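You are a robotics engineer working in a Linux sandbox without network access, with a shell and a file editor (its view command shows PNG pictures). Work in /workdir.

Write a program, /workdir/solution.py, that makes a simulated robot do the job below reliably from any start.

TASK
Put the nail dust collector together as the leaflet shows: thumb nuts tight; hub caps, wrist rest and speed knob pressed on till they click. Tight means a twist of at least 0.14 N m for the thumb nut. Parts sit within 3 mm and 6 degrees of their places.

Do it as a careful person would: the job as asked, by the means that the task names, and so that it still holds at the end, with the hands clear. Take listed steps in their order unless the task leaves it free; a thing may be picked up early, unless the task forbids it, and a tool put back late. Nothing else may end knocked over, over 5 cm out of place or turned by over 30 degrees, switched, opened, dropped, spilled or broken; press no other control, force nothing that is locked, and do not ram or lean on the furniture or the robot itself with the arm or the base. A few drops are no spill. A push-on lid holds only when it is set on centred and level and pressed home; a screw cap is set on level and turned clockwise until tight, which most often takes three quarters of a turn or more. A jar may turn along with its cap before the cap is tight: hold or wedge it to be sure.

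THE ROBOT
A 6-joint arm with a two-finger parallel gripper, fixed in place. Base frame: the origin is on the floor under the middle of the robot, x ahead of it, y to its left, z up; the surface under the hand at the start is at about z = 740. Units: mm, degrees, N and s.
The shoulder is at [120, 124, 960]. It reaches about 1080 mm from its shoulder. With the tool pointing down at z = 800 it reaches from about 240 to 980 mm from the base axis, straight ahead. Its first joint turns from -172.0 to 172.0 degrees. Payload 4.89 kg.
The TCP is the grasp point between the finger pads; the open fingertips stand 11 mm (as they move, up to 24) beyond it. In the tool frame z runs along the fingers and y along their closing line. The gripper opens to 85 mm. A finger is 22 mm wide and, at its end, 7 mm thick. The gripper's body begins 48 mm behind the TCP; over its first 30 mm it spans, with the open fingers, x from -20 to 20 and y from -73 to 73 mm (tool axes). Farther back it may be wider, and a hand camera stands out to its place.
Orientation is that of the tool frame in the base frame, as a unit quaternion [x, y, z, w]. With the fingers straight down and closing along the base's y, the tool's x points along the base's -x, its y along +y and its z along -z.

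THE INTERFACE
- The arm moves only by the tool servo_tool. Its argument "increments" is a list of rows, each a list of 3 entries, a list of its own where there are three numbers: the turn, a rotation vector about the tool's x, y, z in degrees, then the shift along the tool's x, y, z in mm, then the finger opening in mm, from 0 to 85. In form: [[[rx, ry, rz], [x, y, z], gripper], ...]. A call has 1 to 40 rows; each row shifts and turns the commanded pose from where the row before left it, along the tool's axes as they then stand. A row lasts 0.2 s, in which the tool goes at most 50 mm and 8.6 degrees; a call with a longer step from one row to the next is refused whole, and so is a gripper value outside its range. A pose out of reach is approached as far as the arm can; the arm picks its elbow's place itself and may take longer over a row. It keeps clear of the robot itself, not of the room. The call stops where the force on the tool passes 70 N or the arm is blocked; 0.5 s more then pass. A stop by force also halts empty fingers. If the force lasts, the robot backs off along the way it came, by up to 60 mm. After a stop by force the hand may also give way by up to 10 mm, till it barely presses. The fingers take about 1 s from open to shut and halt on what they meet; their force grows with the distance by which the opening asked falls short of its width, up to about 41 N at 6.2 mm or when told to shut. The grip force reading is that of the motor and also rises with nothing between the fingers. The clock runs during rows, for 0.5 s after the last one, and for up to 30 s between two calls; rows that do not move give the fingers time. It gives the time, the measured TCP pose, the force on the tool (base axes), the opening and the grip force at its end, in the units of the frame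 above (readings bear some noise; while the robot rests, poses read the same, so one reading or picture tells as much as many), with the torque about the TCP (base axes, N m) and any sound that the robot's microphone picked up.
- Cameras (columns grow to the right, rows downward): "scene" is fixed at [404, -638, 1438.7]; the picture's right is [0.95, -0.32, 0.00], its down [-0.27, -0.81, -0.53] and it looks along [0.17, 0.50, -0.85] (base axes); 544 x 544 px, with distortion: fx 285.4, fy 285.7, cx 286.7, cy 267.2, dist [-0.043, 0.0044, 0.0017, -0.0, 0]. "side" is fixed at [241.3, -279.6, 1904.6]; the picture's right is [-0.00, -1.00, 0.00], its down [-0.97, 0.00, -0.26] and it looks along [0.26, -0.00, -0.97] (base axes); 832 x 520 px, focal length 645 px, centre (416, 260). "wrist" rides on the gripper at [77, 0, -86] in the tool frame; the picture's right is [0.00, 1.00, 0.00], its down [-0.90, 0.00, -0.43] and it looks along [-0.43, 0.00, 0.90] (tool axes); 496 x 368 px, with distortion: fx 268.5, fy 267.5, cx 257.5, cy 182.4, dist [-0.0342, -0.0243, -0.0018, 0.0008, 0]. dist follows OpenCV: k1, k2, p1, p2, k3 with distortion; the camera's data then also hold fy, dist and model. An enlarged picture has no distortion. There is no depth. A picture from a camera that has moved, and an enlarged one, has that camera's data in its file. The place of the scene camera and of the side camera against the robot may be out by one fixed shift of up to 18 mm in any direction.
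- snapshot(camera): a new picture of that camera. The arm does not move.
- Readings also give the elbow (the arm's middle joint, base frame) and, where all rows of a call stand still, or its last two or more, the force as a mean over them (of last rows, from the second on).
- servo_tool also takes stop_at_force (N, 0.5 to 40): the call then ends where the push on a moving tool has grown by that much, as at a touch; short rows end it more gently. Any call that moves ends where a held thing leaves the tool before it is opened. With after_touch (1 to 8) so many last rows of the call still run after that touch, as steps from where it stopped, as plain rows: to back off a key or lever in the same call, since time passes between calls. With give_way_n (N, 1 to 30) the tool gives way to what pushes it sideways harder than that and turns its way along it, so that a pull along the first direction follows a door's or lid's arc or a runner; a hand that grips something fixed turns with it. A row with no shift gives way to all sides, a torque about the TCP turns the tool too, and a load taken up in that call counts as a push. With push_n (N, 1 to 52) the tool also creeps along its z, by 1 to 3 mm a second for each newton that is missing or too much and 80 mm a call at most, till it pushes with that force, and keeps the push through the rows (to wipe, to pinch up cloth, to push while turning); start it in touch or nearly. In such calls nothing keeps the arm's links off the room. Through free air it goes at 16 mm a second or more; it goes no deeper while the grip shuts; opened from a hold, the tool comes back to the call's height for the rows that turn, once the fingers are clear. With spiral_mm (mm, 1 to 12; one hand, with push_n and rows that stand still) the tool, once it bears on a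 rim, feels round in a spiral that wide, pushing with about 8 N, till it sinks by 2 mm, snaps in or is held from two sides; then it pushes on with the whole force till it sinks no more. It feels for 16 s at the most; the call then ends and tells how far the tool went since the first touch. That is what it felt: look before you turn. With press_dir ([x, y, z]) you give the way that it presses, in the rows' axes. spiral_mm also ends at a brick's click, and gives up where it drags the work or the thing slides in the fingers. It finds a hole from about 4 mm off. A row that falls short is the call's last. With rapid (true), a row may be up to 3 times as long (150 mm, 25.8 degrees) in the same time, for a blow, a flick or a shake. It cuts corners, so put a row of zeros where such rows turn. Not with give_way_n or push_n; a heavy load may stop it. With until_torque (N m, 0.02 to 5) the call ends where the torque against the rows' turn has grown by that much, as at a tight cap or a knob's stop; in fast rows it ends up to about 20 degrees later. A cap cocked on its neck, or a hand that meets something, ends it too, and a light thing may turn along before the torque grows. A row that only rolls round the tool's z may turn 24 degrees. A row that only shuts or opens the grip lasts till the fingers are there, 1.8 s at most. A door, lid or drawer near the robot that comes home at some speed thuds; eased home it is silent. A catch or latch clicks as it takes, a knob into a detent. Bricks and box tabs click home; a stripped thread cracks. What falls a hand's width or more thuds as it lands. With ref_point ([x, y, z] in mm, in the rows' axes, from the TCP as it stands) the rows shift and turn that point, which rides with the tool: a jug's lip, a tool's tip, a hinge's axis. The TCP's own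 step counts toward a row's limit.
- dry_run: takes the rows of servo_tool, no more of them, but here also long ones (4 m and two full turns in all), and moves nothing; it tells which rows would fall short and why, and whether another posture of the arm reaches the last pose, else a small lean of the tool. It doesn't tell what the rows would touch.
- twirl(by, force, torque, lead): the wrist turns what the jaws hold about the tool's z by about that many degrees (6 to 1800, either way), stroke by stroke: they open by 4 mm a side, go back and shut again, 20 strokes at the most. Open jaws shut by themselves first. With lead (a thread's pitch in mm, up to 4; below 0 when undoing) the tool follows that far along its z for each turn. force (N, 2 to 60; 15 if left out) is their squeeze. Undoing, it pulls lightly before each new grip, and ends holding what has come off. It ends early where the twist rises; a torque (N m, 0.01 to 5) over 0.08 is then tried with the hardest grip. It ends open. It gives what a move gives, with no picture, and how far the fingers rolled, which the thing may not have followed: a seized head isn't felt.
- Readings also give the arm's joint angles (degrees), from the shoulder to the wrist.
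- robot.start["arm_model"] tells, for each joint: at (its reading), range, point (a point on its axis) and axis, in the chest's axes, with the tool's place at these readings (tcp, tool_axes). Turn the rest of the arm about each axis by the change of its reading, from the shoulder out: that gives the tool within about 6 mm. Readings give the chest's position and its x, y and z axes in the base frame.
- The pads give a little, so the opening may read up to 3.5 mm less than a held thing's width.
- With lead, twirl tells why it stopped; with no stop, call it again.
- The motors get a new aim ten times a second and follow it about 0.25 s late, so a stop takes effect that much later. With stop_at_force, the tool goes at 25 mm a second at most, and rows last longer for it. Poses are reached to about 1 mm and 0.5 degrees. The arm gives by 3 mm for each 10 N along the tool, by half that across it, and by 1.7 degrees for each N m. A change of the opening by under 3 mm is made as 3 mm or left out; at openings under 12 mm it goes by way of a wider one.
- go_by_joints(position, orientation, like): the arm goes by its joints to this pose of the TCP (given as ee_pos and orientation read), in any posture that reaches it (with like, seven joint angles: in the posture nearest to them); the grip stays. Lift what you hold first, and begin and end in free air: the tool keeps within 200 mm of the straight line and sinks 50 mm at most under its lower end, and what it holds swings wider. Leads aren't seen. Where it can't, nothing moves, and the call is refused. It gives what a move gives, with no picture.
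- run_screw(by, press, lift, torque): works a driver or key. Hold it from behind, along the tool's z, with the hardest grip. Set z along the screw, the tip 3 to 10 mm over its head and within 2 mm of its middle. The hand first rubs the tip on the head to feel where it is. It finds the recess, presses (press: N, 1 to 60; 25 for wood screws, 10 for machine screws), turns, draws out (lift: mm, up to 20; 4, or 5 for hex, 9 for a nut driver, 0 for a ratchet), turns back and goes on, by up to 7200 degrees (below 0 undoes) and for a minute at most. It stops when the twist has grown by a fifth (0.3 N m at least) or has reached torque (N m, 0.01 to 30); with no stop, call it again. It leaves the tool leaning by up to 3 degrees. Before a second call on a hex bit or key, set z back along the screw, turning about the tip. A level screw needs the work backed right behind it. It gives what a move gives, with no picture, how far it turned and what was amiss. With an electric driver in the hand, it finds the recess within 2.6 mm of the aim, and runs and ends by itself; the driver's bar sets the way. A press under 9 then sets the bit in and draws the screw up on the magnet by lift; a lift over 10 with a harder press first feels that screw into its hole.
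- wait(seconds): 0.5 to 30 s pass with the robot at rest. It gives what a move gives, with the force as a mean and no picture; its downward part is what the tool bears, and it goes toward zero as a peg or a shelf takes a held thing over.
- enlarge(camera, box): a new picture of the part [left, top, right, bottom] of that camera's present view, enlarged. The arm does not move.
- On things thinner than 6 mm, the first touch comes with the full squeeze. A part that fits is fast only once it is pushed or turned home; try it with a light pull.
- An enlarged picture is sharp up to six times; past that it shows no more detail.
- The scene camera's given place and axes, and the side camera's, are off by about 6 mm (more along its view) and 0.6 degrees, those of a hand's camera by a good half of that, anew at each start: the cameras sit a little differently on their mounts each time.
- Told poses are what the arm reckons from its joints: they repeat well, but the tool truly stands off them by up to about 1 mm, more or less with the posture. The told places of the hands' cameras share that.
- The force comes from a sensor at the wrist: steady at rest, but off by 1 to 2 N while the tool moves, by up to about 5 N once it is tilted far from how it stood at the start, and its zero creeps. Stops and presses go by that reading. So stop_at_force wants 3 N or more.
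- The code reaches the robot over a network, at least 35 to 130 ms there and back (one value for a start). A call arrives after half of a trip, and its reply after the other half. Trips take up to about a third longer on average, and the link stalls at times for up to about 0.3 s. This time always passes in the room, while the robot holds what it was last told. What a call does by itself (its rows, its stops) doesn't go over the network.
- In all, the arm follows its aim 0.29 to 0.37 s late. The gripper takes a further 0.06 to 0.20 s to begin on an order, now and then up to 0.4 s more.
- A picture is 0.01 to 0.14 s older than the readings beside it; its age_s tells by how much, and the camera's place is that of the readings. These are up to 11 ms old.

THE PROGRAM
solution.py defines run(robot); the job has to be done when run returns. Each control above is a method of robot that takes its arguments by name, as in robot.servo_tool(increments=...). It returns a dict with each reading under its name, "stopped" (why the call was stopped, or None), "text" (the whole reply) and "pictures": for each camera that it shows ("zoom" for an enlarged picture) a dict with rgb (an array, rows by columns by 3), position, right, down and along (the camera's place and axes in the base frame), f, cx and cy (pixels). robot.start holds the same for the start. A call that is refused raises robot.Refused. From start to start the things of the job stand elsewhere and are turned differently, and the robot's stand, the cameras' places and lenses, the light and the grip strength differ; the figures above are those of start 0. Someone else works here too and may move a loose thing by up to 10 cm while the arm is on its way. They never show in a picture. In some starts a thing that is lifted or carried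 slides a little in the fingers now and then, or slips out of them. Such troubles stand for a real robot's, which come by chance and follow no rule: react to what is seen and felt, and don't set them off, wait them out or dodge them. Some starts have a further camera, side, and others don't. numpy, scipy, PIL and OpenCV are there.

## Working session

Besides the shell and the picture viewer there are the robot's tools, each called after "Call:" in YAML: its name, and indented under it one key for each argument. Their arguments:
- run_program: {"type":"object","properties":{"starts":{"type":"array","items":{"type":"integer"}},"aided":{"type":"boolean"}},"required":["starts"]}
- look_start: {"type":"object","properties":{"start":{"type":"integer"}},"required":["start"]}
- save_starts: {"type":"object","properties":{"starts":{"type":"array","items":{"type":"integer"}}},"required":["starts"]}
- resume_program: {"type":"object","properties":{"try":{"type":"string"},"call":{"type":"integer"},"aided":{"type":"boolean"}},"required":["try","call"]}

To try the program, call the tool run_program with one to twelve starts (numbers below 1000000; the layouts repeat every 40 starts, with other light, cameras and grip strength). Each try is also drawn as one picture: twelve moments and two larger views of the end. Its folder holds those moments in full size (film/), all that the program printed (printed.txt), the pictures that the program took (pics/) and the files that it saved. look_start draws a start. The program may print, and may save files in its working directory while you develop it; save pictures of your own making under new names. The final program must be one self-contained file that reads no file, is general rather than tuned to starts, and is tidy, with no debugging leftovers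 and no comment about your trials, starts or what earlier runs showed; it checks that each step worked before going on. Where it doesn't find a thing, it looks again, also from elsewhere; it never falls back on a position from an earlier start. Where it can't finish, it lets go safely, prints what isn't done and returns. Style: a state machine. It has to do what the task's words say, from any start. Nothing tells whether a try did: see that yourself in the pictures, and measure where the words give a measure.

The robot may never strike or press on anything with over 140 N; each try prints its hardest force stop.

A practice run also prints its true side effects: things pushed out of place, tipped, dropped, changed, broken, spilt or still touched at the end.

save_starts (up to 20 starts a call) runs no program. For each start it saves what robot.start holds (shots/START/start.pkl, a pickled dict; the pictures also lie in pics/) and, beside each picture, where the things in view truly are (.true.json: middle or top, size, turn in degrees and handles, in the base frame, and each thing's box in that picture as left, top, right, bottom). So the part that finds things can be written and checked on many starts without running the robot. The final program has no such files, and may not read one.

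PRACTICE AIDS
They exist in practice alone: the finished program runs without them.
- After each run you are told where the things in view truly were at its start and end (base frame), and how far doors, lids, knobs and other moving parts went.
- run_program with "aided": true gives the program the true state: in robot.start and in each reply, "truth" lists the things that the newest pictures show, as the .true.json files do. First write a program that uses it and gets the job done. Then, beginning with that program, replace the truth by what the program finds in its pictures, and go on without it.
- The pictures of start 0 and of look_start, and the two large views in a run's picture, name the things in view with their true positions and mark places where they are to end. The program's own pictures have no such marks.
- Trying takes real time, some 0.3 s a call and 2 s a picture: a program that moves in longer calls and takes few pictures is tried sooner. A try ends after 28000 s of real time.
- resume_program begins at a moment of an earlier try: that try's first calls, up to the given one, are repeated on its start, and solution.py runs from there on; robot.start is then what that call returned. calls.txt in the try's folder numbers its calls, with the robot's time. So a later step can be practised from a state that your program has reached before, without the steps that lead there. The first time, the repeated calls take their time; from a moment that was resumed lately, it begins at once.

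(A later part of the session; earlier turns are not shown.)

```bash
cd /workdir && cat src/c_vision.py src/d_search.py
```

```text
# ---------------------------------------------------------------- seeing: outlines

# Colours against the table's, on a log scale: (lightness, red over green, blue over green), and how much each varies.
COLOURS = {"table": ((-0.1, 0.01, -0.01), (0.3, 0.04, 0.035)),
           "white": ((0.12, 0.15, -0.125), (0.3, 0.035, 0.035)),
           "steel": ((-0.35, 0.13, -0.11), (0.25, 0.04, 0.04)),
           "black": ((-1.1, 0.08, -0.05), (0.28, 0.07, 0.07)),
           "hole": ((-1.7, 0.1, -0.06), (0.2, 0.07, 0.07)),
           "hand": ((-1.3, 0.12, -0.1), (0.3, 0.05, 0.05)),
           "teal": ((-0.5, -0.65, -0.06), (0.35, 0.22, 0.06)),
           "red": ((-0.48, 0.87, -0.16), (0.3, 0.2, 0.08)),
           "gold": ((-0.35, 0.27, -0.57), (0.4, 0.08, 0.12)),
           "plum": ((-0.54, 0.53, 0.11), (0.25, 0.1, 0.06)),
           "copper": ((-0.35, 0.32, -0.17), (0.25, 0.1, 0.07)),
           "paper": ((-0.48, 0.19, -0.27), (0.25, 0.035, 0.04))}
HUES = np.array([[1 / 3, 1 / 3, 1 / 3], [1, -1, 0], [0, -1, 1]], np.float32)
EDGE_INSET = 0.34
CAMERA = shift(76.5, 0, -86.4) @ turn(y=-25.5) @ turn(z=90)


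def tones(logs):
    """Log colours on a scale on which a change of hue counts for more than shade does."""
    return logs - 0.55 * logs.mean(-1, keepdims=True)


TONES = {name: tones(inv(HUES) @ middle) for name, (middle, _) in COLOURS.items()}


class View:
    """A picture of the hand camera. mount corrects the told place of the camera; hiding lists what is in the way."""

    def __init__(self, picture, mount, hiding=()):
        self.rgb, self.mount, self.hiding = picture["rgb"], mount, list(hiding)
        self.size = np.array(self.rgb.shape[1::-1])
        self.focus = np.array([picture["f"], picture.get("fy", picture["f"])])
        self.centre = np.array([picture["cx"], picture["cy"]]) - 0.5
        self.warp = picture.get("dist")
        self.told = shift(*picture["position"])
        self.told[:3, :3] = Rotation.from_matrix(
            np.column_stack([picture["right"], picture["down"], picture["along"]])).as_matrix()

    @property
    def pose(self):
        return self.told @ self.mount

    def blurred(self, width):
        return cv2.GaussianBlur(self.rgb.astype(np.float32), (0, 0), width) + 12

    @cached_property
    def tones(self):
        """The log scale is taken as straight about each pixel's surroundings, so that it doesn't shift edges."""
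        around = self.blurred(3.5)
        return tones(np.log(around) + self.blurred(0.7) / around - 1)

    @cached_property
    def shares(self):
        """For each colour, a map of how surely each pixel has it. The table's blue is the white balance."""
        hues = np.log(self.blurred(0.8)) @ HUES.T
        light, red, blue = hues.reshape(-1, 3).T
        table = (blue - red > 0.12) & (blue > -0.02) & (red > -0.35) & (light > 4.3)
        hues -= np.median(hues.reshape(-1, 3)[table], axis=0) if table.mean() > 0.01 else (4.92, -0.15, 0.08)
        odds = {name: (1 + (((hues - middle) / spread) ** 2).sum(2) / 6) ** -4.5
                for name, (middle, spread) in COLOURS.items() if name not in ("hole", "hand")}
        total = sum(odds.values()) + 0.003
        shares = {name: (odd / total).astype(np.float32) for name, odd in odds.items()}
        white, steel, black = shares["white"], shares["steel"], shares["black"]
        return dict(shares, white=white + 0.8 * steel, steel=steel + white + 0.5 * black,
                    black=black + 0.3 * steel, hole=black + 0.3 * steel)

    def project(self, points):
        local = apply(inv(self.pose), points)
        x, y = (local[:, :2] / np.maximum(local[:, 2:], 1.0)).T
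        if self.warp is not None:
            k1, k2, p1, p2, k3 = self.warp
            r2 = np.minimum(x * x + y * y, 1.6)
            radial = 1 + r2 * (k1 + r2 * (k2 + r2 * k3))
            x, y = (x * radial + 2 * p1 * x * y + p2 * (r2 + 2 * x * x),
                    y * radial + 2 * p2 * x * y + p1 * (r2 + 2 * y * y))
        return np.column_stack([x, y]) * self.focus + self.centre

    def shows(self, pixels):
        return ((pixels > 3) & (pixels < self.size - 4)).all(1)


def cast(things, eye, points):
    """What the rays from the eye through the points meet first: how far beyond the point (mm), and its colour."""
    rays, depth = unit(points - eye), norm(points - eye, axis=1)
    first = (TABLE_Z - 1 - eye[2]) / np.minimum(rays[:, 2], -1e-6)
    colour = np.full(len(points), "table", object)
    for thing in things:
        origin, local = apply(inv(thing.pose), eye), rays @ thing.pose[:3, :3]
        for solid in thing.kind.solids:
            middle = (solid.low + solid.high) / 2 - origin
            near = np.flatnonzero(middle @ middle - (local @ middle) ** 2 < norm(solid.high - solid.low) ** 2 / 4)
            if len(near):
                slope = local[near] @ solid.planes[:, :3].T
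                at = -(solid.planes[:, :3] @ origin + solid.planes[:, 3]) / np.where(slope == 0, 1e-9, slope)
                enter, leave = np.where(slope < 0, at, -1e9).max(1), np.where(slope >= 0, at, 1e9).min(1)
                hit = (0 < enter) & (enter < leave) & (enter < first[near])
                first[near[hit]], colour[near[hit]] = enter[hit], solid.colour
    return first - depth, colour


class Outline:
    """The edges of a thing that should show in a view, and how strongly the picture has an edge near each.

    reach (mm) is how far to either side is searched.
    """

    def __init__(self, view, thing, others, reach):
        self.view = view
        eye = view.pose[:3, 3]
        points, along, outward, own = self._silhouettes(thing)
        pixel = norm(points - eye, axis=1, keepdims=True) / view.focus[0]
        scene = [thing, *view.hiding, *others]
        beyond, inner = cast(scene, eye, points - 1.2 * pixel * outward)
        outer = cast(scene, eye, points + 1.5 * pixel * outward)[1]
        keep = (view.shows(view.project(points)) & (inner == own) & (outer != own) & (outer != "hand")
                & (cast(scene, eye, points)[0] > -0.8))
        self.points, self.pixel = points[keep], pixel[keep, 0]
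        self.count = len(self.points)
        if self.count:
            contrast = np.array([TONES[a] - TONES[b] for a, b in zip(outer[keep], own[keep])])
            self._probe(along[keep], outward[keep], unit(contrast), max(2.5, reach / np.median(self.pixel)))

    def _silhouettes(self, thing):
        eye, found = self.view.pose[:3, 3], [(np.zeros((0, 3)),) * 3 + (np.zeros(0, object),)]
        for solid in thing.kind.solids:
            corners = apply(thing.pose, solid.points)
            local = apply(inv(self.view.pose), corners)
            if not solid.sharp or local[:, 2].min() < 5:
                continue
            pixels = (local[:, :2] / local[:, 2:] * self.view.focus).astype(np.float32)
            start = cv2.convexHull(pixels, returnPoints=False)[:, 0]
            end = np.roll(start, -1)
            lengths = norm(pixels[end] - pixels[start], axis=1)
            run = np.r_[0, np.cumsum(lengths)]
            at = np.linspace(0, run[-1], int(np.clip(run[-1] / 5, 10, 500)), endpoint=False) + 0.01
            side = np.searchsorted(run, at) - 1
            chord = corners[end[side]] - corners[start[side]]
            points = corners[start[side]] + chord * ((at - run[side]) / lengths[side])[:, None]
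            outward = unit(np.cross(chord, points - eye))
            outward *= np.sign(((points - corners.mean(0)) * outward).sum(1))[:, None]
            found.append((points, unit(chord), outward, np.full(len(points), solid.colour, object)))
        return [np.concatenate(column) for column in zip(*found)]

    def _probe(self, along, outward, contrast, reach):
        view = self.view
        pixels = view.project(self.points)
        tangent = unit(view.project(self.points + 0.1 * along) - pixels)
        normal = tangent[:, ::-1] * (1, -1)
        normal *= np.sign(((view.project(self.points + 0.1 * outward) - pixels) * normal).sum(1))[:, None]
        self.gradient = np.column_stack([((view.project(self.points + 0.1 * axis) - pixels) * normal).sum(1) / 0.1
                                         for axis in np.eye(3)])
        offsets = np.arange(-2 * math.ceil(reach) - 2, 2 * math.ceil(reach) + 3) / 2
        profile = 0
        for aside in (-1.2, 0, 1.2):
            grid = (pixels + aside * tangent - EDGE_INSET * normal)[:, None] + offsets[:, None] * normal[:, None]
            grid = grid.astype(np.float32)
            profile += cv2.remap(view.tones, grid[..., 0], grid[..., 1], cv2.INTER_LINEAR,
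                                 borderMode=cv2.BORDER_REPLICATE) / 3
        self.offsets = offsets[1:-1]
        self.strength = ((profile[:, 2:] - profile[:, :-2]) * contrast[:, None]).sum(2)

    def jacobian(self, frame):
        """Pixels of edge travel for each mm and degree that the thing moves in this frame."""
        lever = np.cross(self.points - frame[:3, 3], self.gradient)
        return np.hstack([self.gradient @ frame[:3, :3], np.radians(lever @ frame[:3, :3])])

    def edges(self):
        """For each point: how far off the picture's edge is (pixels), and whether there is one."""
        left, middle, right = self.strength[:, :-2], self.strength[:, 1:-1], self.strength[:, 2:]
        peaks = np.where((middle >= left) & (middle >= right), middle, 0)
        best = np.argmax(peaks * np.exp(-0.8 * (self.offsets[1:-1] / self.offsets[-1]) ** 2), axis=1)
        a, b, c, peak = (values[np.arange(self.count), best] for values in (left, middle, right, peaks))
        between = np.clip(0.5 * (a - c) / np.minimum(a - 2 * b + c, -1e-6), -0.5, 0.5)
        return self.offsets[best + 1] + 0.5 * between, peak > 0.025

    def support(self, travel, slack):
        """The edge strength met by each column of edge travels, allowing for some pixels of slack."""
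        width = 2 * int(2 * slack) + 1
        strength = np.tanh(cv2.dilate(self.strength.astype(np.float32), np.ones((1, width))) / 0.1)
        strength = np.pad(cv2.blur(np.maximum(strength, 0), (width, 1)), ((0, 0), (1, 1)))
        column = np.clip(((travel - self.offsets[0]) * 2 + 1.5).astype(int), 0, strength.shape[1] - 1)
        return np.take_along_axis(strength, column, axis=1).sum(0)

    def matched(self):
        offset, found = self.edges()
        return (found & (abs(offset) < 0.9 + 0.2 / self.pixel)).sum()

    def equations(self, jacobian, step, slack):
        """Robust normal equations for a step; points along one edge share their errors, so they weigh little."""
        offset, found = self.edges()
        noise = np.hypot(0.4, 0.12 / self.pixel)
        miss = (offset - jacobian @ step) / np.maximum(1.5 * noise, slack / self.pixel)
        weighted = jacobian.T * (found / (1 + miss ** 2) ** 2 / noise ** 2 * min(1, 40 / self.count))
        return weighted @ jacobian, weighted @ offset


def search_step(outlines, frame, spread):
    """The step within the spread that lays the outlines on the most edges, by narrowing random search."""
    random = np.random.default_rng(0)
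    jacobians = [outline.jacobian(frame) for outline in outlines]
    travel = np.median(np.concatenate([norm(jacobian * spread, axis=1) for jacobian in jacobians]))
    steps = random.uniform(-1, 1, (3000, 6)) * spread
    for share in (0.14, 0.06, 0.025):
        score = sum(o.support(j @ steps.T, share * travel) for o, j in zip(outlines, jacobians))
        score *= 1 - 0.04 * ((steps / np.maximum(spread, 1e-6)) ** 2).sum(1)
        best = steps[np.argsort(-score)[:20]]
        steps = np.repeat(best, 60, axis=0) + random.normal(0, 0.6 * share, (1200, 6)) * spread
    return best[0]


def fit(views, thing, others, spread, frame=None):
    """Lays the thing's outline on the pictures.

    spread: how far it may be off, along and about the axes of the frame (its own, if none is given).
    Returns the fitted thing, and the share of its outline that was found.
    """
    spread = np.asarray(spread, float)
    frame = thing.pose if frame is None else frame
    offset = inv(frame) @ thing.pose
    prior = np.diag(1 / np.maximum(spread, 1e-3) ** 2)
    wide = spread[:3].max() + np.radians(spread[3:].max()) * thing.kind.radius
    total = np.zeros(6)
    for reach in (wide, 1.5, 0.8, 0.6) if wide > 1.5 else (wide, 0.8, 0.6):
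        thing = Thing(thing.kind, frame @ nudge(total) @ offset)
        outlines = [o for o in (Outline(view, thing, others, reach) for view in views) if o.count]
        count = sum(outline.count for outline in outlines)
        if count < 12:
            return thing, 0.0
        moved = frame @ shift(*total[:3])
        if reach > 1.5:
            total = search_step(outlines, moved, spread)
            continue
        step, jacobians = np.zeros(6), [outline.jacobian(moved) for outline in outlines]
        for slack in (reach / 2, reach / 4, 0):
            sums = [o.equations(j, step, slack) for o, j in zip(outlines, jacobians)]
            step = np.linalg.solve(prior + sum(s[0] for s in sums), sum(s[1] for s in sums) - prior @ total)
        total = total + step
    return Thing(thing.kind, frame @ nudge(total) @ offset), sum(outline.matched() for outline in outlines) / count


def calibrate(views, thing, others):
    """Fits the camera's mount and the thing's pose to views of the thing from all sides."""
    prior = np.diag(1 / np.array([4, 4, 8, 0.6, 0.6, 0.6, 20, 20, 0.5, 1e-3, 1e-3, 20]) ** 2)
    pose, total = thing.pose, np.zeros(12)
    for reach in (8, 6, 4, 2.5, 1.5, 0.8, 0.6):
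        outlines = [o for o in (Outline(view, thing, others, reach) for view in views) if o.count]
        jacobians = [np.hstack([-o.jacobian(o.view.pose), o.jacobian(thing.pose)]) for o in outlines]
        step = np.zeros(12)
        for slack in (reach, reach / 2, reach / 4):
            sums = [o.equations(j, step, slack) for o, j in zip(outlines, jacobians)]
            step = np.linalg.solve(prior + sum(s[0] for s in sums), sum(s[1] for s in sums) - prior @ total)
        total += step
        thing = Thing(thing.kind, pose @ nudge(total[6:]))
        for view in views:
            view.mount = nudge(total[:6])
    return nudge(total[:6]), thing, sum(o.matched() for o in outlines) / max(1, sum(o.count for o in outlines))


# ---------------------------------------------------------------- seeing: finding things

def cover(view, things, grow):
    """A map of the pixels that these things take up, grown by some pixels."""
    mask = np.zeros(view.size[::-1], np.uint8)
    for thing in things:
        for solid in thing.kind.solids:
            points = apply(thing.pose, solid.rim)
            local = apply(inv(view.pose), points)
            points = points[(local[:, 2] > 10) & (norm(local[:, :2], axis=1) < 3 * local[:, 2])]
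            if len(points) > 2:
                cv2.fillConvexPoly(mask, cv2.convexHull(view.project(points).round().astype(np.int32)), 1)
    return cv2.dilate(mask, np.ones((2 * grow + 1, 2 * grow + 1), np.uint8))


def likeness(views, thing, others):
    """How well the pictures' colours agree with the thing where it should show (0 to 1), and how much of it shows."""
    points = apply(thing.pose, thing.kind.filling[0])
    agreed, shown = [], np.zeros(len(points), bool)
    for view in views:
        pixels, eye = view.project(points), view.pose[:3, 3]
        beyond, colours = cast([thing], eye, points)
        seen = view.shows(pixels) & (beyond < cast([*view.hiding, *others], eye, points)[0]) & (colours != "table")
        agreed += [view.shares[colour][y, x] for colour, (x, y) in zip(colours[seen], pixels[seen].round().astype(int))]
        shown |= seen
    return np.mean(agreed) if agreed else 0.0, shown.mean()


def pattern(thing):
    """Points in the thing whose colour shows from above, their colours, and a ring of points just outside it."""
    inside, colours = apply(thing.pose, thing.kind.filling[0]), thing.kind.filling[1]
    beyond, on_top = cast([thing], thing.place + 1e4 * UP, inside)
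    inside[:, 2] += np.minimum(-beyond, 15)
    skin, top = thing.skin, thing.bottom + 130
    shown = np.flatnonzero(((on_top == colours) | (on_top == "hole")) & (inside[:, 2] < top))[:70]
    sides = ConvexHull(skin[:, :2]).equations
    depths = skin[:, :2] @ sides[:, :2].T + sides[:, 2]
    outer = np.random.default_rng(0).permutation(np.flatnonzero((depths.max(1) > -1.5) & (skin[:, 2] < top)))[:50]
    ring = skin[outer]
    ring[:, :2] += (5 + 0.07 * thing.kind.radius) * sides[depths[outer].argmax(1), :2]
    return inside[shown], colours[shown], ring


class Chart:
    """The colours that the views show over a patch of the table, level by level, where no known thing hides them."""

    def __init__(self, views, known, middle, half, cell):
        self.views, self.known, self.cell = views, known, cell
        self.low = np.asarray(middle[:2]) - half
        self.grid = np.stack(np.meshgrid(*(np.arange(low, low + 2 * size, cell)
                                           for low, size in zip(self.low, np.broadcast_to(half, 2)))), axis=-1)
        self.clear = [1 - np.maximum(cover(view, known, 1), cover(view, view.hiding, 7)).astype(np.float32)
                      for view in views]
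        self.pixels, self.levels = {}, {}

    def level(self, colour, z):
        """The share of this colour at this height; a guess where nothing shows."""
        if z not in self.pixels:
            points = np.column_stack([self.grid.reshape(-1, 2), np.full(self.grid[..., 0].size, z)])
            self.pixels[z] = [view.project(points).reshape(self.grid.shape).astype(np.float32) for view in self.views]
        if (colour, z) not in self.levels:
            share, weight = 0.02, 0.05
            for view, clear, pixels in zip(self.views, self.clear, self.pixels[z]):
                share = share + cv2.remap(view.shares[colour] * clear, pixels, None, cv2.INTER_LINEAR)
                weight = weight + cv2.remap(clear, pixels, None, cv2.INTER_LINEAR)
            self.levels[colour, z] = share / weight
        return self.levels[colour, z]

    def mean(self, points, colours, yaw, step):
        """For each place on the chart: the mean share of the points' colours, with the points turned and set there."""
        cells = (apply(turn(z=yaw), points)[:, :2] / self.cell).round().astype(int)
        rows, columns = self.grid.shape[:2]
        total = np.zeros((rows, columns), np.float32)
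        for (x, y), z, colour in zip(cells, points[:, 2], colours):
            level = self.level(colour, step * round(z / step))
            if abs(x) < columns and abs(y) < rows:
                total[max(0, -y):rows - max(0, y), max(0, -x):columns - max(0, x)] += \
                    level[max(0, y):rows + min(0, y), max(0, x):columns + min(0, x)]
        return total / len(points)

    def guesses(self, lying, count):
        """The likeliest poses of a thing that lies like this one, but elsewhere and turned."""
        kind = lying.kind
        inside, colours, ring = pattern(lying)
        period = (kind.period if kind.period >= 90 else 1) if tilt_of(lying.pose) < 20 else 360
        first, last = (-60, 60) if kind is LEAFLET else (0, period)
        step = max(6, round(kind.height / 10))
        best, yaws = np.zeros(self.grid.shape[:2], np.float32), np.zeros(self.grid.shape[:2])
        for yaw in np.arange(first, last, np.clip(500 / kind.radius, 3, 22.5)):
            if lying.bottom < TABLE_Z + 1:
                around = self.mean(ring, ["table"] * len(ring), yaw, step)
            else:
                around = 1 - self.mean(ring, [max(colours, key=list(colours).count)] * len(ring), yaw, step)
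            score = self.mean(inside, colours, yaw, step) * (0.25 + 0.75 * around)
            yaws[score > best] = yaw
            best = np.maximum(best, score)
        found = []
        while len(found) < count and best.max() > 0.2:
            row, column = np.unravel_index(best.argmax(), best.shape)
            found.append((best[row, column], flat(*self.grid[row, column], 0, yaws[row, column]) @ lying.pose))
            best[norm(self.grid - self.grid[row, column], axis=2) < np.clip(0.8 * kind.radius, 16, 60)] = 0
        return found
```

```bash
cd /workdir && cat src/e_arm.py
```

```text
# ---------------------------------------------------------------- the arm

def tip_length(gap):
    """How far the fingertips stand beyond the TCP; they swing on links as they close."""
    return math.sqrt(57.5 ** 2 - (gap / 2 - 5.5) ** 2) - 33


_hands = {}


def hand_kind(gap):
    """The gripper at this opening, in the tool frame."""
    gap = round(gap)
    if gap not in _hands:
        tip, inner = tip_length(gap), gap / 2
        solids = [box((-20, 20), (-38, 38), (-90, -48), "hand")]
        for s in (1, -1):
            linkage = [(inner + 1, tip - 38), (inner + 14, tip - 35), (inner + 31, tip - 50),
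                       (57 + gap / 5, -62), (57 + gap / 5, -80), (5, -80), (5, -65)]
            solids += [box((-11, 11), (s * inner, s * (inner + 7.5)), (tip - 38, tip), "hand"),
                       box((-7.5, 7.5), (s * (inner + 7), s * (inner + 14)), (tip - 38, tip - 8), "hand"),
                       Solid([(x, s * y, z) for x in (-19, 19) for y, z in linkage], "hand")]
        _hands[gap] = Kind("hand", solids, 360)
    return _hands[gap]


HAND_BALLS = np.array([(0, 0, -90, 42), (0, 0, -125, 42), (0, 0, -160, 42), (0, 0, -200, 44),
                       (82, 0, -98, 27), (55, 0, -112, 16), (-42, 0, -108, 28)], float)


class Kinematics:
    """The arm's posture for a tool pose, with the elbow up."""

    def __init__(self, model, chest):
        points, axes = np.array(model["point"]), np.array(model["axis"])
        across = axes[1]
        self.root = points[0] + chest
        self.upper, self.fore = (norm(np.cross(points[i + 1] - points[i], across)) for i in (2, 3))
        self.side = (points[6] - points[0]) @ across
        self.link = abs((points[6] - points[5]) @ axes[5])
        self.hand = (model["tcp"] - points[5]) @ axes[6]
        self.limits = np.array(model["range"])[[0, 1, 3, 4, 5, 6]] + [(3, -3), (3, -3), (8, -8), (3, -3), (3, -3), (4, -4)]

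    def polar(self, position):
        x, y = position[:2] - self.root[:2]
        return math.hypot(x, y), math.degrees(math.atan2(y, x))

    def solve(self, pose):
        """The joint angles, and balls (x, y, z, radius) that cover forearm and wrist; None if out of reach."""
        fingers = pose[:3, 2]
        wrist = pose[:3, 3] - self.hand * fingers
        radius, bearing = self.polar(wrist)
        if radius < 1.6 * self.side:
            return None
        swing = bearing - math.degrees(math.asin(self.side / radius))
        ahead, across = heading(swing), heading(swing + 90)
        link = unit(np.cross(fingers, across))
        bend = wrist - self.link * link - self.side * across
        out, up = (bend - self.root) @ ahead, (bend - self.root)[2]
        cosine = (out * out + up * up - self.upper ** 2 - self.fore ** 2) / (2 * self.upper * self.fore)
        if abs(cosine) > 1:
            return None
        elbow = math.acos(cosine)
        lift = math.atan2(out, up) - math.atan2(self.fore * math.sin(elbow), self.upper + self.fore * cosine)
        roll = math.atan2(fingers @ np.cross(link, -pose[:3, 0]), link @ -pose[:3, 0])
        joints = np.r_[swing, np.degrees([lift, elbow, lift + elbow + math.atan2(link[2], link @ ahead),
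                                          math.acos(fingers @ across), roll])]
        if (joints < self.limits[:, 0]).any() or (joints > self.limits[:, 1]).any():
            return None
        knee = self.root + self.upper * (math.sin(lift) * ahead + math.cos(lift) * UP)
        balls = [(*(bend + share * (knee - bend)), 46) for share in np.linspace(0, 0.8, 9)]
        balls += [(*(bend + aside * across), 50) for aside in (-30, 45, 90, 134, 165)]
        balls += [(*(wrist - back * link), 50) for back in (0, 50)]
        return joints, np.array(balls)


def clearance(pose, gap, balls, things, load=None):
    """The least distance of hand, arm and load (a thing in the tool frame) from the things."""
    points = [apply(pose, hand_kind(gap).skin)]
    if load:
        points.append(apply(pose @ load.pose, load.kind.skin))
    points = np.vstack(points)
    centres = np.vstack([apply(pose, HAND_BALLS[:, :3]), balls[:, :3]])
    radii = np.r_[HAND_BALLS[:, 3], balls[:, 3]]
    least = min(30.0, (centres[:, 2] - radii).min() - TABLE_Z)
    lowest = points[:, 2].min()
    for thing in things:
        least = min(least, (thing.distance(centres) - radii).min())
        if lowest < thing.place[2] + thing.kind.height + 30 and norm(thing.place[:2] - pose[:2, 3]) < thing.kind.radius + 200:
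            least = min(least, thing.distance(points).min())
    return least


class Trouble(Exception):
    """A step didn't work."""


class Slip(Trouble):
    """The fingers have lost their part."""


class Arm:
    """Moves the tool and keeps the newest readings.

    aim is the commanded pose, from which the rows count; load is the part in the hand, in the tool frame.
    """

    def __init__(self, robot):
        self.robot = robot
        self.kinematics = Kinematics(robot.start["arm_model"], np.array(robot.start["chest position"]))
        self.opening, self.aim, self.load, self.heard = 85.0, np.eye(4), None, ""
        self.note(robot.start)

    @property
    def held(self):
        return Thing(self.load.kind, self.pose @ self.load.pose)

    @property
    def is_gripping(self):
        return self.gap > self.opening + (3.5 if self.opening else 2)

    def note(self, reply, trust=1.0):
        """Takes the readings; trust is how far the aim is moved to the pose that was reached."""
        self.reply = reply
        self.pose = shift(*reply["ee_pos"])
        self.pose[:3, :3] = Rotation.from_quat(reply["orientation"]).as_matrix()
        self.aim = self.aim @ nudge(trust * steps_of(inv(self.aim) @ self.pose))
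        self.gap = reply["finger_gap"]
        self.heard += str(reply.get("heard", ""))
        return reply

    def still(self, count):
        return [[[0, 0, 0], [0, 0, 0], self.opening]] * count

    def send(self, rows, **options):
        """Runs the rows; returns why they stopped, or None."""
        for first in range(0, len(rows), 40):
            some = rows[first:first + 40]
            reply = self.robot.servo_tool(increments=some, **options)
            for rotation, translation, _ in some:
                self.aim = self.aim @ nudge([*translation, *rotation])
            length = sum(norm(row[1]) for row in some)
            self.note(reply, 1.0 if reply["stopped"] or "push_n" in options else min(0.7, 0.25 + length / 800))
            if self.load and ("left the tool" in str(reply["stopped"]) or not self.is_gripping):
                raise Slip(f"the {self.load.kind.name} slipped out of the fingers")
            if reply["stopped"]:
                return reply["stopped"]
        return None

    def rows(self, poses):
        steps = [steps_of(inv(a) @ b) for a, b in zip([self.aim, *poses], poses)]
        return [[step[3:].tolist(), step[:3].tolist(), self.opening] for step in steps]

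    def between(self, start, goal, stride):
        """Poses from start to goal. The tool turns the way round that the last joint allows."""
        ends = []
        for pose in (start, goal):
            axis = np.cross(-UP, pose[:3, 2])
            lean = unit(axis) * math.degrees(math.atan2(norm(axis), -pose[2, 2]))
            yaw = yaw_of(turn(*-lean) @ pose @ turn(y=180))
            radius, bearing = self.kinematics.polar(pose[:3, 3] - self.kinematics.hand * pose[:3, 2])
            swing = bearing - math.degrees(math.asin(min(1, self.kinematics.side / radius)))
            ends.append(np.r_[pose[:3, 3], lean[:2], swing + wrap(yaw - swing)])
        change = ends[1] - ends[0]
        count = max(1, math.ceil(norm(change[:3]) / stride), math.ceil(norm(change[3:]) / 8))
        return [shift(*v[:3]) @ turn(v[3], v[4]) @ turn(z=v[5]) @ turn(y=180)
                for v in np.linspace(*ends, count + 1)[1:]]

    def slide(self, goal, stride=10.0, rest=1, **options):
        """Goes straight to the goal; returns why it stopped short, or None."""
        return self.send(self.rows(self.between(self.aim, goal, stride)) + self.still(rest), **options)

    def set_fingers(self, opening):
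        self.opening = float(opening)
        self.send(self.still(1))

    def push(self, force, **options):
        self.send(self.still(10), push_n=force, **options)

    def twirl(self, angle):
        """Screws a nut down by this angle at most; returns how far it went and whether it is tight."""
        reply = self.note(self.robot.twirl(by=angle, force=20, torque=NUT_TORQUE, lead=NUT_PITCH))
        self.opening = self.gap
        return abs(reply["fingers rolled"]), "torque asked" in str(reply["stopped"])


class Eye:
    """Takes pictures with the hand camera."""

    def __init__(self, robot, arm):
        self.robot, self.arm, self.mount = robot, arm, np.eye(4)
        self.lens = View(robot.start["pictures"]["wrist"], self.mount)

    def look(self, things=(), margin=0.0):
        """The whole picture, or the part of it that shows the things with a margin (mm) all round."""
        if things:
            lens = self.lens
            lens.told, lens.mount = self.arm.pose @ CAMERA, self.mount
            points = np.vstack([thing.skin + margin * heading(a) for thing in things for a in (0, 90, 180, 270)])
            pixels = np.clip(lens.project(points), 0, lens.size)
            low, high = pixels.min(0), pixels.max(0)
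            size = lens.size * np.clip(((high - low + 8) / lens.size).max(), 1 / 6, 1)
            corner = np.clip((low + high - size) / 2, 0, lens.size - size)
            reply = self.robot.enlarge(camera="wrist", box=[int(v) for v in (*corner, *(corner + size))])
        else:
            reply = self.robot.snapshot(camera="wrist")
        hand = Thing(hand_kind(self.arm.gap), self.arm.pose)
        return View(reply["pictures"]["zoom" if things else "wrist"], self.mount, [hand])
```

```bash
cd /workdir && cat src/f_pilot.py
```

```text
@dataclass(eq=False)
class Grasp:
    pose: np.ndarray
    width: float
    opening: float
    lean: float
    approach: float

    @property
    def above(self):
        return self.pose @ shift(z=-self.approach)


def ranked(options, rate):
    """The options that have a rating, best first."""
    rated = [(rate(option), option) for option in options]
    return [option for _, option in sorted((pair for pair in rated if pair[0] is not None), key=lambda pair: -pair[0])]


class Pilot:
    """Finds clear ways for the arm, and poses for the hand."""

    def __init__(self, arm, scene):
        self.arm, self.scene = arm, scene

    def room(self, pose, things, gap=None, load=None):
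        solution = self.arm.kinematics.solve(pose)
        if solution is None:
            return -math.inf
        return clearance(pose, self.arm.gap if gap is None else gap, solution[1], things, load)

    def roll(self, pose):
        """How far the wrist has to roll to get to this pose."""
        solution = self.arm.kinematics.solve(pose)
        return abs(solution[0][5] - self.arm.reply["joint angles"][6]) if solution else 360

    def corners(self, goal):
        """Ways to the goal as lists of corners: straight, else over the top, else drawn in toward the robot too."""
        yield [goal]
        ends = (self.arm.aim, goal)
        top = max(pose[2, 3] for pose in ends)
        for inward in (0, 40, 120, 250):
            for height in np.arange(top, max(top + 1, TABLE_Z + 440), 35):
                way = []
                for pose in ends:
                    radius, bearing = self.arm.kinematics.polar(pose[:3, 3])
                    back = min(inward, max(0, radius - 450)) * heading(bearing)
                    way.append(shift(*(UP * (height - pose[2, 3]) - back)) @ pose)
                yield way + [goal]

    def travel(self, goal):
        arm, things = self.arm, self.scene.things()
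        ends = (arm.aim, goal)
        least = [self.room(pose, things, load=arm.load) for pose in ends]

        def is_clear(pose):
            needed = min(15, *(room - 1 + 0.2 * norm(pose[:2, 3] - end[:2, 3]) for room, end in zip(least, ends)))
            room = self.room(pose, things, load=arm.load)
            return room > -math.inf and room >= needed

        for way in self.corners(goal) if least[1] > -math.inf else ():
            legs = [arm.between(a, b, 22 if arm.load else 32) for a, b in zip([ends[0], *way], way)]
            if all(is_clear(pose) for leg in legs for pose in leg[::-1]):
                poses = [pose for leg in legs for pose in (*leg, leg[-1])]
                stopped = arm.send(arm.rows(poses) + arm.still(1))
                if stopped:
                    raise Trouble(f"the arm was stopped on its way ({stopped})")
                return
        raise Trouble("there is no clear way for the arm")

    def rise(self, height):
        """Goes up by this much; where the arm is at full stretch, toward the robot too."""
        pose, kinematics = self.arm.pose, self.arm.kinematics
        inward = -heading(kinematics.polar(pose[:3, 3])[1])
        goals = [shift(*(height * UP + back * inward)) @ pose for back in (0, 3, 6, 12, 25, 50, 100)]
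        self.arm.slide(next((goal for goal in goals if kinematics.solve(goal)), goals[0]), stride=max(5, height / 6))

    def grasps(self, part, lean):
        """All grasps of the part with the fingers leaning this much from its axis, either way."""
        for width, closing, height in part.kind.grips:
            yaws = np.arange(0, 360, 15 if lean < 30 else 5) if closing is None else (closing + 90, closing + 270)
            for yaw, sign in itertools.product(yaws, (1, -1) if lean else (1,)):
                toward_corner = min(6, 0.4 * lean)
                touch = UP * (height + (11 - toward_corner) * math.sin(math.radians(lean)))
                pose = hand_down(touch, yaw, sign * lean) @ shift(x=-sign * toward_corner, z=-tip_length(width))
                yield part.pose @ pose, width

    def rate(self, grasp, things):
        """Higher for more room and less rolling of the wrist; None if the hand can't get there."""
        kinematics = self.arm.kinematics
        if kinematics.solve(shift(*3 * heading(kinematics.polar(grasp.pose[:3, 3])[1])) @ grasp.pose):
            poses = (grasp.pose, grasp.above, shift(z=20) @ grasp.pose)
            room = min(self.room(pose, things, grasp.opening) for pose in poses)
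            if room > 2.5:
                return min(room, 12) - self.roll(grasp.pose) / 60
        return None

    def best_grasp(self, part, suits):
        """The most upright clear grasp, or None; suits(load, width) tells whether the part can be fitted that way."""
        things = self.scene.things(but=part)
        for lean, spare in itertools.product((0, 8, 15, 22, 30, 35, 40, 45), (18, 10)):
            grasps = [Grasp(pose, width, max(14, width + spare), lean, part.kind.height + 12)
                      for pose, width in self.grasps(part, lean)]
            for grasp in ranked(grasps, lambda grasp: self.rate(grasp, things)):
                if (self.room(grasp.pose, [part], grasp.opening) > 0.5 if lean
                        else suits(Thing(part.kind, inv(grasp.pose) @ part.pose), grasp.width)):
                    return grasp
        return None

    def best_touch(self, part):
        """Where the shut fingers can press on the near end of the grille, to draw it nearer; or None."""
        things, polar = self.scene.things(but=part), self.arm.kinematics.polar
        spot = min(apply(part.pose, GRILLE_ENDS), key=lambda spot: polar(spot)[0])
        for lean in (0, 10, 20, 30, 40):
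            touches = [Grasp(hand_down(spot, polar(spot)[1] + yaw, lean) @ shift(x=11 * bool(lean), z=-tip_length(0)),
                             0, 0, lean, 30) for yaw in (0, 15, -15, 30, -30)]
            for touch in ranked(touches, lambda touch: self.rate(touch, things)):
                return touch
        return None

    def best_pull(self, part):
        """The shift by which the part comes nearer and keeps clearest of other things."""
        things, bearing = self.scene.things(but=part), self.arm.kinematics.polar(part.place)[1]

        def worth(angle):
            poses = [shift(*-length * heading(bearing + angle)) for length in (30, 60)]
            room = min(min(thing.distance(apply(pose, part.skin)).min() for thing in things) for pose in poses)
            arm_room = min(self.room(pose @ shift(z=10) @ self.arm.pose, things) for pose in poses)
            return min(room, 10) + min(arm_room, 5) - abs(angle) / 8

        return -60 * heading(bearing + max(range(-50, 51, 10), key=worth))

    def best_setting(self, target, load, width, hover):
        """The load's pose at the target, turned so that the hand has most room; None if it has none."""
        things = self.scene.things()

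        def rate(pose):
            tool = pose @ inv(load.pose)
            room = min(self.room(shift(z=z) @ tool, things, width + 6) for z in (0, hover))
            return min(room, 12) - self.roll(tool) / 60 if room > -5 else None

        poses = [target @ turn(z=yaw) for yaw in np.arange(0, 359, load.kind.period if load.kind.period >= 90 else 15)]
        return next(iter(ranked(poses, rate)), None)

    def free_spot(self, width):
        """A pose for the load on a clear part of the table, well within reach."""
        load, things = self.arm.load, self.scene.things()
        table = ConvexHull(np.vstack(self.scene.surface)[:, :2]).equations
        start = self.arm.held.pose
        level = turn(z=yaw_of(start))
        spots = [np.array([x, y, TABLE_Z]) for x in range(300, 900, 25) for y in range(-800, 400, 25)]
        spots = [spot for spot in spots if 480 < self.arm.kinematics.polar(spot)[0] < 860
                 and (table[:, :2] @ spot[:2] + table[:, 2]).max() < 0]
        spots.sort(key=lambda spot: norm(spot - start[:3, 3]))
        for margin, spot, yaw in itertools.product((30, 12), spots, (0, 30, -30, 60, -60, 90, -90)):
            pose = shift(*spot) @ turn(z=yaw) @ level
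            outline = apply(pose, load.kind.skin)
            if ((outline[:, :2] @ table[:, :2].T + table[:, 2]).max() < 0
                    and all(thing.distance(outline).min() > margin for thing in things)
                    and all(self.room(shift(z=z) @ pose @ inv(load.pose), things, width + 12) > 8 for z in (0, 40))):
                return pose
        raise Trouble(f"there is no room to set the {load.kind.name} down")


class Scout:
    """Looks round, and finds things in what it saw."""

    ROUNDS = (((430, 0, 0), (770, 0, 0), (770, -23, 0), (770, -46, 0), (560, -55, 0), (430, -28, 0)),
              ((600, -70, 60), (800, -50, 100), (800, -20, 165), (800, 10, -110), (600, 20, -60), (560, -20, -165)))
    HEIGHT = TABLE_Z + 370
    TABLE = ((720, -230), (520, 720))

    def __init__(self, eye, pilot):
        self.eye, self.pilot, self.arm, self.scene = eye, pilot, pilot.arm, pilot.scene

    def scan(self, poses, things=()):
        views = []
        for pose in poses:
            if self.pilot.room(pose, self.scene.things(), load=self.arm.load) > 15:
                self.pilot.travel(pose)
                views.append(self.eye.look(things, 15))
                views[-1].hiding += [self.arm.held] if self.arm.load else []
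        return views

    def overview(self, number):
        """Views of the whole table; the second round is from other sides."""
        root = self.arm.kinematics.root * (1, 1, 0)
        return self.scan(hand_down(root + radius * heading(bearing) + self.HEIGHT * UP, bearing + yaw)
                         for radius, bearing, yaw in self.ROUNDS[number])

    def circle(self, place, things=()):
        """Views of one place from all the sides that the arm can get to."""
        radius, bearing = self.arm.kinematics.polar(place)
        sides = ((0, 15), (75, 0), (150, -10), (0, -25), (-85, 0), (-170, -10))
        poses = []
        for yaw, lean in sides if radius < 800 else ((0, 15), (45, 15), (90, 0), (0, -10), (-45, 15), (-90, 0)):
            pose = hand_down((0, 0, 0), bearing + yaw, lean)
            camera = pose @ CAMERA
            pose[:3, 3] = place - max(0, radius - 850) * heading(bearing) - 290 * camera[:3, 2] - camera[:3, 3]
            poses.append(pose)
        return self.scan(poses, things)

    def spot(self, kind, views, patch, least=0.15):
        """The likeliest unknown thing of this kind that stands on this patch (middle, half size) of the table."""
        known, cell = self.scene.things(), np.clip(kind.radius / 35 + 2.7, 3, 8)
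        chart = Chart(views, known, *patch, cell)
        spread = (2 * cell + 3, 2 * cell + 3, 0, 0, 0, min(kind.period / 2, np.clip(600 / kind.radius, 4, 30)))
        best = None
        for score, pose in chart.guesses(Thing(kind, shift(z=TABLE_Z)), 5):
            for yaw in (0, 180) if kind.name == BASE.name else (0,):
                thing, quality = fit(views, Thing(kind, pose @ turn(z=yaw)), known, spread)
                merit = score * quality * likeness(views, thing, known)[0]
                if merit > least:
                    least, best = merit, thing
        return best

    def take_stock(self, seats, views, patch):
        """Adds the loose parts that the seats still lack; tells whether all are known now."""
        complete = True
        for kind in PARTS:
            for _ in range(sum(seat.kind is kind for seat in seats) - sum(p.kind is kind for p in self.scene.loose)):
                part = self.spot(kind, views, patch)
                if not part:
                    complete = False
                    break
                self.scene.loose.append(part)
                self.scene.surface.append(part.skin)
        return complete
```

```bash
cd /workdir && cat src/g_job.py src/h_run.py; cat build.py
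```

```text
# ---------------------------------------------------------------- the job

class Job:
    """The state machine. Each state does one step, checks it and returns the next state."""

    MOST_SETBACKS = 24
    RUN_DOWN = 1500

    def __init__(self, robot):
        self.robot, self.arm, self.scene = robot, Arm(robot), Scene()
        self.eye, self.pilot = Eye(robot, self.arm), Pilot(self.arm, self.scene)
        self.scout = Scout(self.eye, self.pilot)
        self.todo, self.slack, self.views = leaflet_steps(), [], []
        self.part = self.grasp = self.setting = self.whereabouts = None
        self.setbacks = self.tries = self.regrasps = 0

    @property
    def seat(self):
        return self.todo[0]

    def step(self, state):
        try:
            return state()
        except (Trouble, self.robot.Refused) as trouble:
            print(f"{state.__name__}: {trouble}")
            if self.arm.load:
                self.whereabouts = self.arm.held.place
            if isinstance(trouble, Slip):
                self.arm.load = None
            self.setbacks += 1
            if self.setbacks > self.MOST_SETBACKS + 1:
                return self.report
            return self.recover if self.setbacks <= self.MOST_SETBACKS else self.give_up

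    # ---- finding things

    def survey(self):
        """Finds the leaflet's stand and the base."""
        scene, scout = self.scene, self.scout
        self.arm.set_fingers(85)
        self.pilot.rise(scout.HEIGHT - self.arm.pose[2, 3])
        scene.base, self.views = None, []
        for number in (0, 1):
            self.views += scout.overview(number)
            scene.leaflet = scene.leaflet or scout.spot(LEAFLET, self.views, scout.TABLE, 0.07)
            scene.base = scout.spot(BASE, self.views, scout.TABLE) if scene.leaflet else None
            if scene.base:
                return self.calibrate
        raise Trouble("the base isn't to be seen")

    def calibrate(self):
        """Views the base from several sides, which tells both its place and how the camera sits."""
        scene = self.scene
        views = self.scout.circle(scene.base.place + 20 * UP, [scene.base])
        others = scene.things(but=scene.base)
        base, scene.base = fit(views, scene.base, others, (12, 12, 0, 0, 0, 5))[0], None
        mount, base, quality = calibrate(views, base, others)
        if quality < 0.6:
            raise Trouble("the base isn't where it was seen")
        self.eye.mount, scene.base = mount, base
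        for view in self.views:
            view.mount = mount
        scene.leaflet = fit(self.views, scene.leaflet, [base], (10, 10, 0, 0, 0, 2))[0]
        scene.surface.append(base.skin)
        return self.inventory

    def inventory(self):
        """Finds the loose parts."""
        scout = self.scout
        if not scout.take_stock(self.todo, self.views, scout.TABLE):
            scout.take_stock(self.todo, self.views + scout.overview(1), scout.TABLE)
        return self.choose

    def search(self):
        """Looks afresh round the place where the part was last known to be, then over the whole table."""
        scene, scout, views = self.scene, self.scout, []
        self.arm.set_fingers(85)
        if self.whereabouts is not None:
            place = np.r_[self.whereabouts[:2], TABLE_Z + 20]
            views = scout.circle(place)
            scene.loose = [part for part in scene.loose if norm(part.place - place) > 130]
            if scout.take_stock(self.todo, views, (place, 260)):
                return self.choose
        for number in (0, 1):
            views += scout.overview(number)
            scene.loose = []
            if scout.take_stock(self.todo, views, scout.TABLE):
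                break
        if not any(part.kind is self.seat.kind for part in scene.loose):
            raise Trouble(f"the {self.seat.kind.name} isn't to be seen")
        return self.choose

    def find_base(self):
        """Finds the base anew, after it has been moved."""
        scene, scout, old = self.scene, self.scout, self.scene.base
        assembly = scene.assembly()
        self.pilot.rise(max(0, TABLE_Z + 250 - self.arm.pose[2, 3]))
        views = scout.circle(old.place + 100 * UP)
        scene.base = None
        found = scout.spot(assembly, views, (old.place, 280))
        scene.base = Thing(BASE, found.pose) if found else old
        if not found:
            raise Trouble("the base isn't to be seen")
        return self.carry if self.arm.load else self.choose

    def refit_base(self, views, others=()):
        """Corrects the pose of the base; tells whether it still is about where it was."""
        scene = self.scene
        for spread in ((3, 3, 0, 0, 0, 1.5), (12, 12, 0, 0, 0, 6)):
            base, quality = fit(views, scene.base, [*scene.things(but=scene.base), *others], spread)
            if quality > 0.5:
                scene.base = base
                return True
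        return False

    # ---- taking a part

    def choose(self):
        """Takes the leaflet's next step."""
        if self.slack and self.seat.kind is not NUT:
            return self.tighten
        if not self.todo:
            return self.finish
        parts = [part for part in self.scene.loose if part.kind is self.seat.kind]
        if not parts:
            return self.search
        self.part = min(parts, key=lambda part: self.arm.kinematics.polar(part.place)[0])
        return self.locate

    def suits(self, load, width):
        return self.pilot.best_setting(self.scene.on_base(self.seat).pose, load, width, self.seat.hover) is not None

    def plan_grasp(self):
        part = self.part
        self.grasp = self.pilot.best_grasp(part, self.suits) or (part.kind is GRILLE and self.pilot.best_touch(part))
        if not self.grasp:
            raise Trouble(f"the {part.kind.name} can't be reached")
        return self.grasp

    def stand_over(self, grasp):
        things = self.scene.things()
        inward = -heading(self.arm.kinematics.polar(grasp.pose[:3, 3])[1])
        stands = [shift(*(up * UP + nearer * inward)) @ grasp.pose @ shift(z=-back)
                  for nearer in (0, 15, 30) for back, up in ((100, 0), (70, 40), (40, 70), (70, 0))]
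        self.pilot.travel(max(stands, key=lambda pose: min(15, self.pilot.room(pose, things))))

    def locate(self):
        """Looks at the part from close by."""
        part, kind = self.part, self.part.kind
        self.whereabouts = part.place
        grasp = self.plan_grasp()
        self.stand_over(grasp)
        self.arm.set_fingers(grasp.opening)
        views, others = [self.eye.look([part], 14)], self.scene.things(but=part)
        spread = (12, 12, 0, 0, 0, min(kind.period / 2, 12 if kind.radius > 45 else 45))
        found, quality = fit(views, part, others, spread, shift(*part.place))
        if quality < 0.5 or likeness(views, found, others)[0] < 0.35:
            raise Trouble(f"the {kind.name} isn't where it was seen")
        part.pose = found.pose
        grasp = self.plan_grasp()
        if grasp.opening != self.arm.opening:
            self.arm.set_fingers(grasp.opening)
        self.pilot.travel(grasp.above)
        return self.pick if grasp.width else self.draw_near

    def draw_near(self):
        """Presses on the near end of a part that is too far off to be grasped, and draws it nearer."""
        arm, part = self.arm, self.part
        arm.slide(shift(z=-3) @ self.grasp.pose, stride=3, stop_at_force=5)
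        pull = self.pilot.best_pull(part)
        arm.slide(shift(*pull) @ arm.aim, stride=4, push_n=10, press_dir=(-arm.aim[2, :3]).tolist())
        self.pilot.rise(120)
        self.whereabouts = part.place + pull
        self.setbacks += 1
        return self.search

    def pick(self):
        arm, part, grasp = self.arm, self.part, self.grasp
        if arm.slide(grasp.pose, stride=3, stop_at_force=6):
            raise Trouble(f"the fingers met something on their way to the {part.kind.name}")
        arm.set_fingers(max(0, grasp.width - 10))
        if not arm.is_gripping or arm.gap > grasp.width + 4:
            raise Trouble(f"the fingers didn't close on the {part.kind.name}")
        between = arm.pose @ shift(y=-apply(inv(arm.pose), part.place)[1]) @ inv(arm.pose) @ part.pose
        frame = flat(*between[:3, 3], yaw_of(arm.pose))
        spread = (3, 1, 0, 0, 0, 6 if part.kind.period else 0)
        found, quality = fit([self.eye.look([part], 6)], Thing(part.kind, between), self.scene.things(but=part),
                             spread, frame)
        if quality < 0.4:
            raise Trouble(f"the {part.kind.name} doesn't sit well in the fingers")
        self.scene.loose.remove(part)
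        arm.load, self.tries = Thing(part.kind, inv(arm.pose) @ found.pose), 0
        self.pilot.rise(20)
        return self.set_down if grasp.lean else self.carry

    def set_down(self):
        """Sets the part down where it can be taken afresh with upright fingers."""
        arm = self.arm
        tool = self.pilot.free_spot(self.grasp.width) @ inv(arm.load.pose)
        self.pilot.travel(shift(z=20) @ tool)
        arm.slide(shift(z=-2) @ tool, stride=2, stop_at_force=4)
        self.part = Thing(arm.load.kind, flat(*arm.held.place[:2], TABLE_Z, yaw_of(arm.held.pose)))
        self.let_go(12)
        self.scene.loose.append(self.part)
        self.regrasps += 1
        if self.regrasps % 4 == 0:
            raise Trouble(f"the {self.part.kind.name} can't be held as it has to be")
        return self.locate

    def let_go(self, spare):
        arm = self.arm
        arm.load = None
        if arm.opening < self.grasp.width + spare:
            arm.set_fingers(max(14, self.grasp.width + spare))
        arm.slide(arm.pose @ shift(z=-self.grasp.approach), stride=8)

    # ---- fitting a part

    def tool_at(self, height):
        return self.scene.base.pose @ shift(z=height) @ self.setting @ inv(self.arm.load.pose)

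    def height(self):
        """How far the held part is over its seat."""
        return self.arm.held.place[2] - TABLE_Z - self.seat.pose[2, 3]

    def carry(self):
        seat = self.seat
        target = self.pilot.best_setting(self.scene.on_base(seat).pose, self.arm.load, self.grasp.width, seat.hover)
        if target is None:
            raise Trouble(f"the hand has no room at the place of the {self.seat.kind.name}")
        self.setting = inv(self.scene.base.pose) @ target
        self.pilot.travel(self.tool_at(self.seat.hover))
        return self.align

    def refit_load(self, view):
        """Corrects the pose of the part in the hand, in which it may have slid or swung."""
        arm, held, things = self.arm, self.arm.held, self.scene.things()
        frame = arm.pose @ shift(z=tip_length(arm.gap) - 5)
        best, quality = fit([view], held, things, (0.4, 0.4, 1, 0.2, 0.3, 0.6 if held.kind.period else 0), frame)
        for spread in ((0.7, 0.7, 7, 0.3, 0.5, 1), (4, 1, 7, 1, 12, 2)):
            if quality < 0.85:
                other, better = fit([view], held, things, spread, frame)
                if better > quality + 0.1:
                    best, quality = other, better
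        if quality < 0.4:
            raise Trouble(f"the {held.kind.name} has moved in the fingers")
        arm.load = Thing(held.kind, inv(arm.pose) @ best.pose)

    def align(self):
        """Finds how the part sits in the hand, and where the base is now."""
        near = self.eye.look([self.arm.held, self.scene.on_base(self.seat)], 8)
        self.refit_load(near)
        if not self.refit_base([self.eye.look(), near], [self.arm.held]):
            self.tries += 1
            return self.find_base if self.tries < 3 else self.recover
        return self.insert

    def insert(self):
        """Lowers the part till it bears, and feels for the hole if it has come down on a rim."""
        arm, seat = self.arm, self.seat
        arm.heard = ""
        arm.slide(self.tool_at(seat.hover))
        if not arm.slide(self.tool_at(seat.guide + 5), stride=5, stop_at_force=5):
            arm.slide(self.tool_at(-3), stride=1.5, stop_at_force=5)
        if self.height() > seat.entered and seat.joint == "click":
            arm.push(10)
        if self.height() > seat.entered:
            arm.push(10, spiral_mm=4)
        if self.height() > seat.entered:
            self.refit_load(self.eye.look([arm.held], 8))
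        if self.height() > seat.entered:
            self.pilot.rise(seat.hover - self.height())
            self.tries += 1
            if self.tries > 1:
                raise Trouble(f"the {seat.kind.name} doesn't go in")
            return self.align
        return {"loose": self.release, "click": self.press, "thread": self.screw}[seat.joint]

    def press(self):
        if "snap" not in self.arm.heard:
            self.arm.push(30)
        return self.release

    def screw(self):
        """Runs the nut most of the way down; a single tight nut would lever the grille up."""
        self.arm.load, left, tight = None, self.RUN_DOWN, False
        while left > 30 and not tight:
            angle, tight = self.arm.twirl(min(left, 750))
            left -= max(angle, 100)
        return self.release

    def release(self):
        self.part = Thing(self.seat.kind, self.scene.base.pose @ self.setting)
        self.whereabouts = self.part.place
        self.let_go(8)
        return self.press_home if self.seat.joint == "click" and "snap" not in self.arm.heard else self.check

    def press_home(self):
        """Presses on top of a part that hasn't clicked yet, with shut fingers."""
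        arm, part = self.arm, self.part
        arm.set_fingers(0)
        tool = shift(*(part.place + UP * (part.kind.height + tip_length(0)) - arm.pose[:3, 3])) @ arm.pose
        arm.slide(shift(z=-1) @ tool, stride=2, stop_at_force=5)
        for force in (30, 45):
            if "snap" not in arm.heard:
                arm.push(force)
        arm.slide(shift(z=25) @ tool, stride=8)
        return self.check

    def check(self):
        """Looks whether the part sits in its place."""
        seat, part = self.seat, self.part
        views = [self.eye.look([part], 12)]
        rise = 1.5 if seat.joint == "thread" else 0
        spread = (1, 1, 1 + rise, 0.5, 0.5, 26 if part.kind is ROTOR else min(2, part.kind.period))
        found, quality = fit(views, Thing(part.kind, shift(z=rise) @ part.pose), self.scene.things(), spread)
        if quality < 0.4:
            raise Trouble(f"the {part.kind.name} doesn't sit in its place")
        seat.pose = seat.pose @ turn(z=yaw_of(inv(self.scene.base.pose) @ found.pose))
        self.scene.filled.append(self.todo.pop(0))
        self.slack += [seat] if seat.joint == "thread" else []
        self.whereabouts, self.regrasps = None, 0
        return self.choose

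    def tighten(self):
        """Tightens the nuts crosswise, again and again till none of them gives any more."""
        arm, seat = self.arm, self.slack[0]
        self.grasp = self.pilot.best_grasp(self.scene.on_base(seat), lambda load, width: True)
        self.stand_over(self.grasp)
        if not self.refit_base([self.eye.look()]):
            return self.find_base
        self.grasp = grasp = self.pilot.best_grasp(self.scene.on_base(seat), lambda load, width: True)
        arm.set_fingers(grasp.opening)
        self.pilot.travel(grasp.above)
        if arm.slide(shift(z=1) @ grasp.pose, stride=3, stop_at_force=6):
            raise Trouble("the fingers met something on their way to a thumb nut")
        turned, tight = 0, False
        while not tight and turned < 3000:
            angle, tight = arm.twirl(750)
            turned += max(angle, 0 if tight else 100)
        self.let_go(8)
        if not tight:
            raise Trouble("a thumb nut doesn't get tight")
        self.slack = self.slack[1:] + ([seat] if turned > 90 else [])
        return self.choose

    # ---- setbacks, and the end

    def recover(self):
        """Gets the hand clear after a step has failed."""
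        arm = self.arm
        if arm.load:
            self.pilot.rise(40)
            return self.set_down
        arm.set_fingers(min(85, arm.gap + 8))
        self.pilot.rise(max(10, TABLE_Z + 200 - arm.pose[2, 3]))
        return self.search if self.scene.base else self.survey

    def give_up(self):
        if self.arm.load:
            self.pilot.rise(40)
            self.set_down()
        return self.finish

    def finish(self):
        self.pilot.rise(max(10, TABLE_Z + 300 - self.arm.pose[2, 3]))
        return self.report

    def report(self):
        left = ["tighten a thumb nut"] * len(self.slack) + [f"fit the {seat.kind.name}" for seat in self.todo]
        print("Not done: " + ", ".join(left) if left else "The dust collector is put together.")


def run(robot):
    job = Job(robot)
    state = job.survey
    while state:
        state = job.step(state)
"""build.py final | dev [--truth] [--resume RUN CALL [STATE]] [--stop EXPR]"""
import sys,glob,pickle,zlib,base64
a=sys.argv[1:]; src=''.join(open(f).read() for f in sorted(glob.glob('/workdir/src/[a-g]_*.py')))
if a[0]=='final': out=src+open('/workdir/src/h_run.py').read()
else:
    res=''
    if '--resume' in a:
        i=a.index('--resume'); P=pickle.load(open(glob.glob('/workdir/runs/%s_*/points.pkl'%a[i+1])[0],'rb'))
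        k=[k for k in P if k[0]==int(a[i+2]) and (len(a)<i+4 or a[i+3].startswith('--') or k[1]==a[i+3])][0]; print('resume',k)
        res=base64.b64encode(zlib.compress(pickle.dumps(P[k]))).decode()
    stop='lambda job,state: '+a[a.index('--stop')+1] if '--stop' in a else 'None'
    out=src+open('/workdir/dev/harness.py').read()+'RESUME=%r\nSETBACKS=%s\nSTOP=%s\n'%(res,a[a.index('--setbacks')+1] if '--setbacks' in a else 24,stop)+open('/workdir/dev/devrun.py').read()
    if '--extra' in a: out+=open(a[a.index('--extra')+1]).read()
open('/workdir/solution.py','w').write(out); compile(out,'solution.py','exec'); print('built',len(out.split('\n')),'lines')
```

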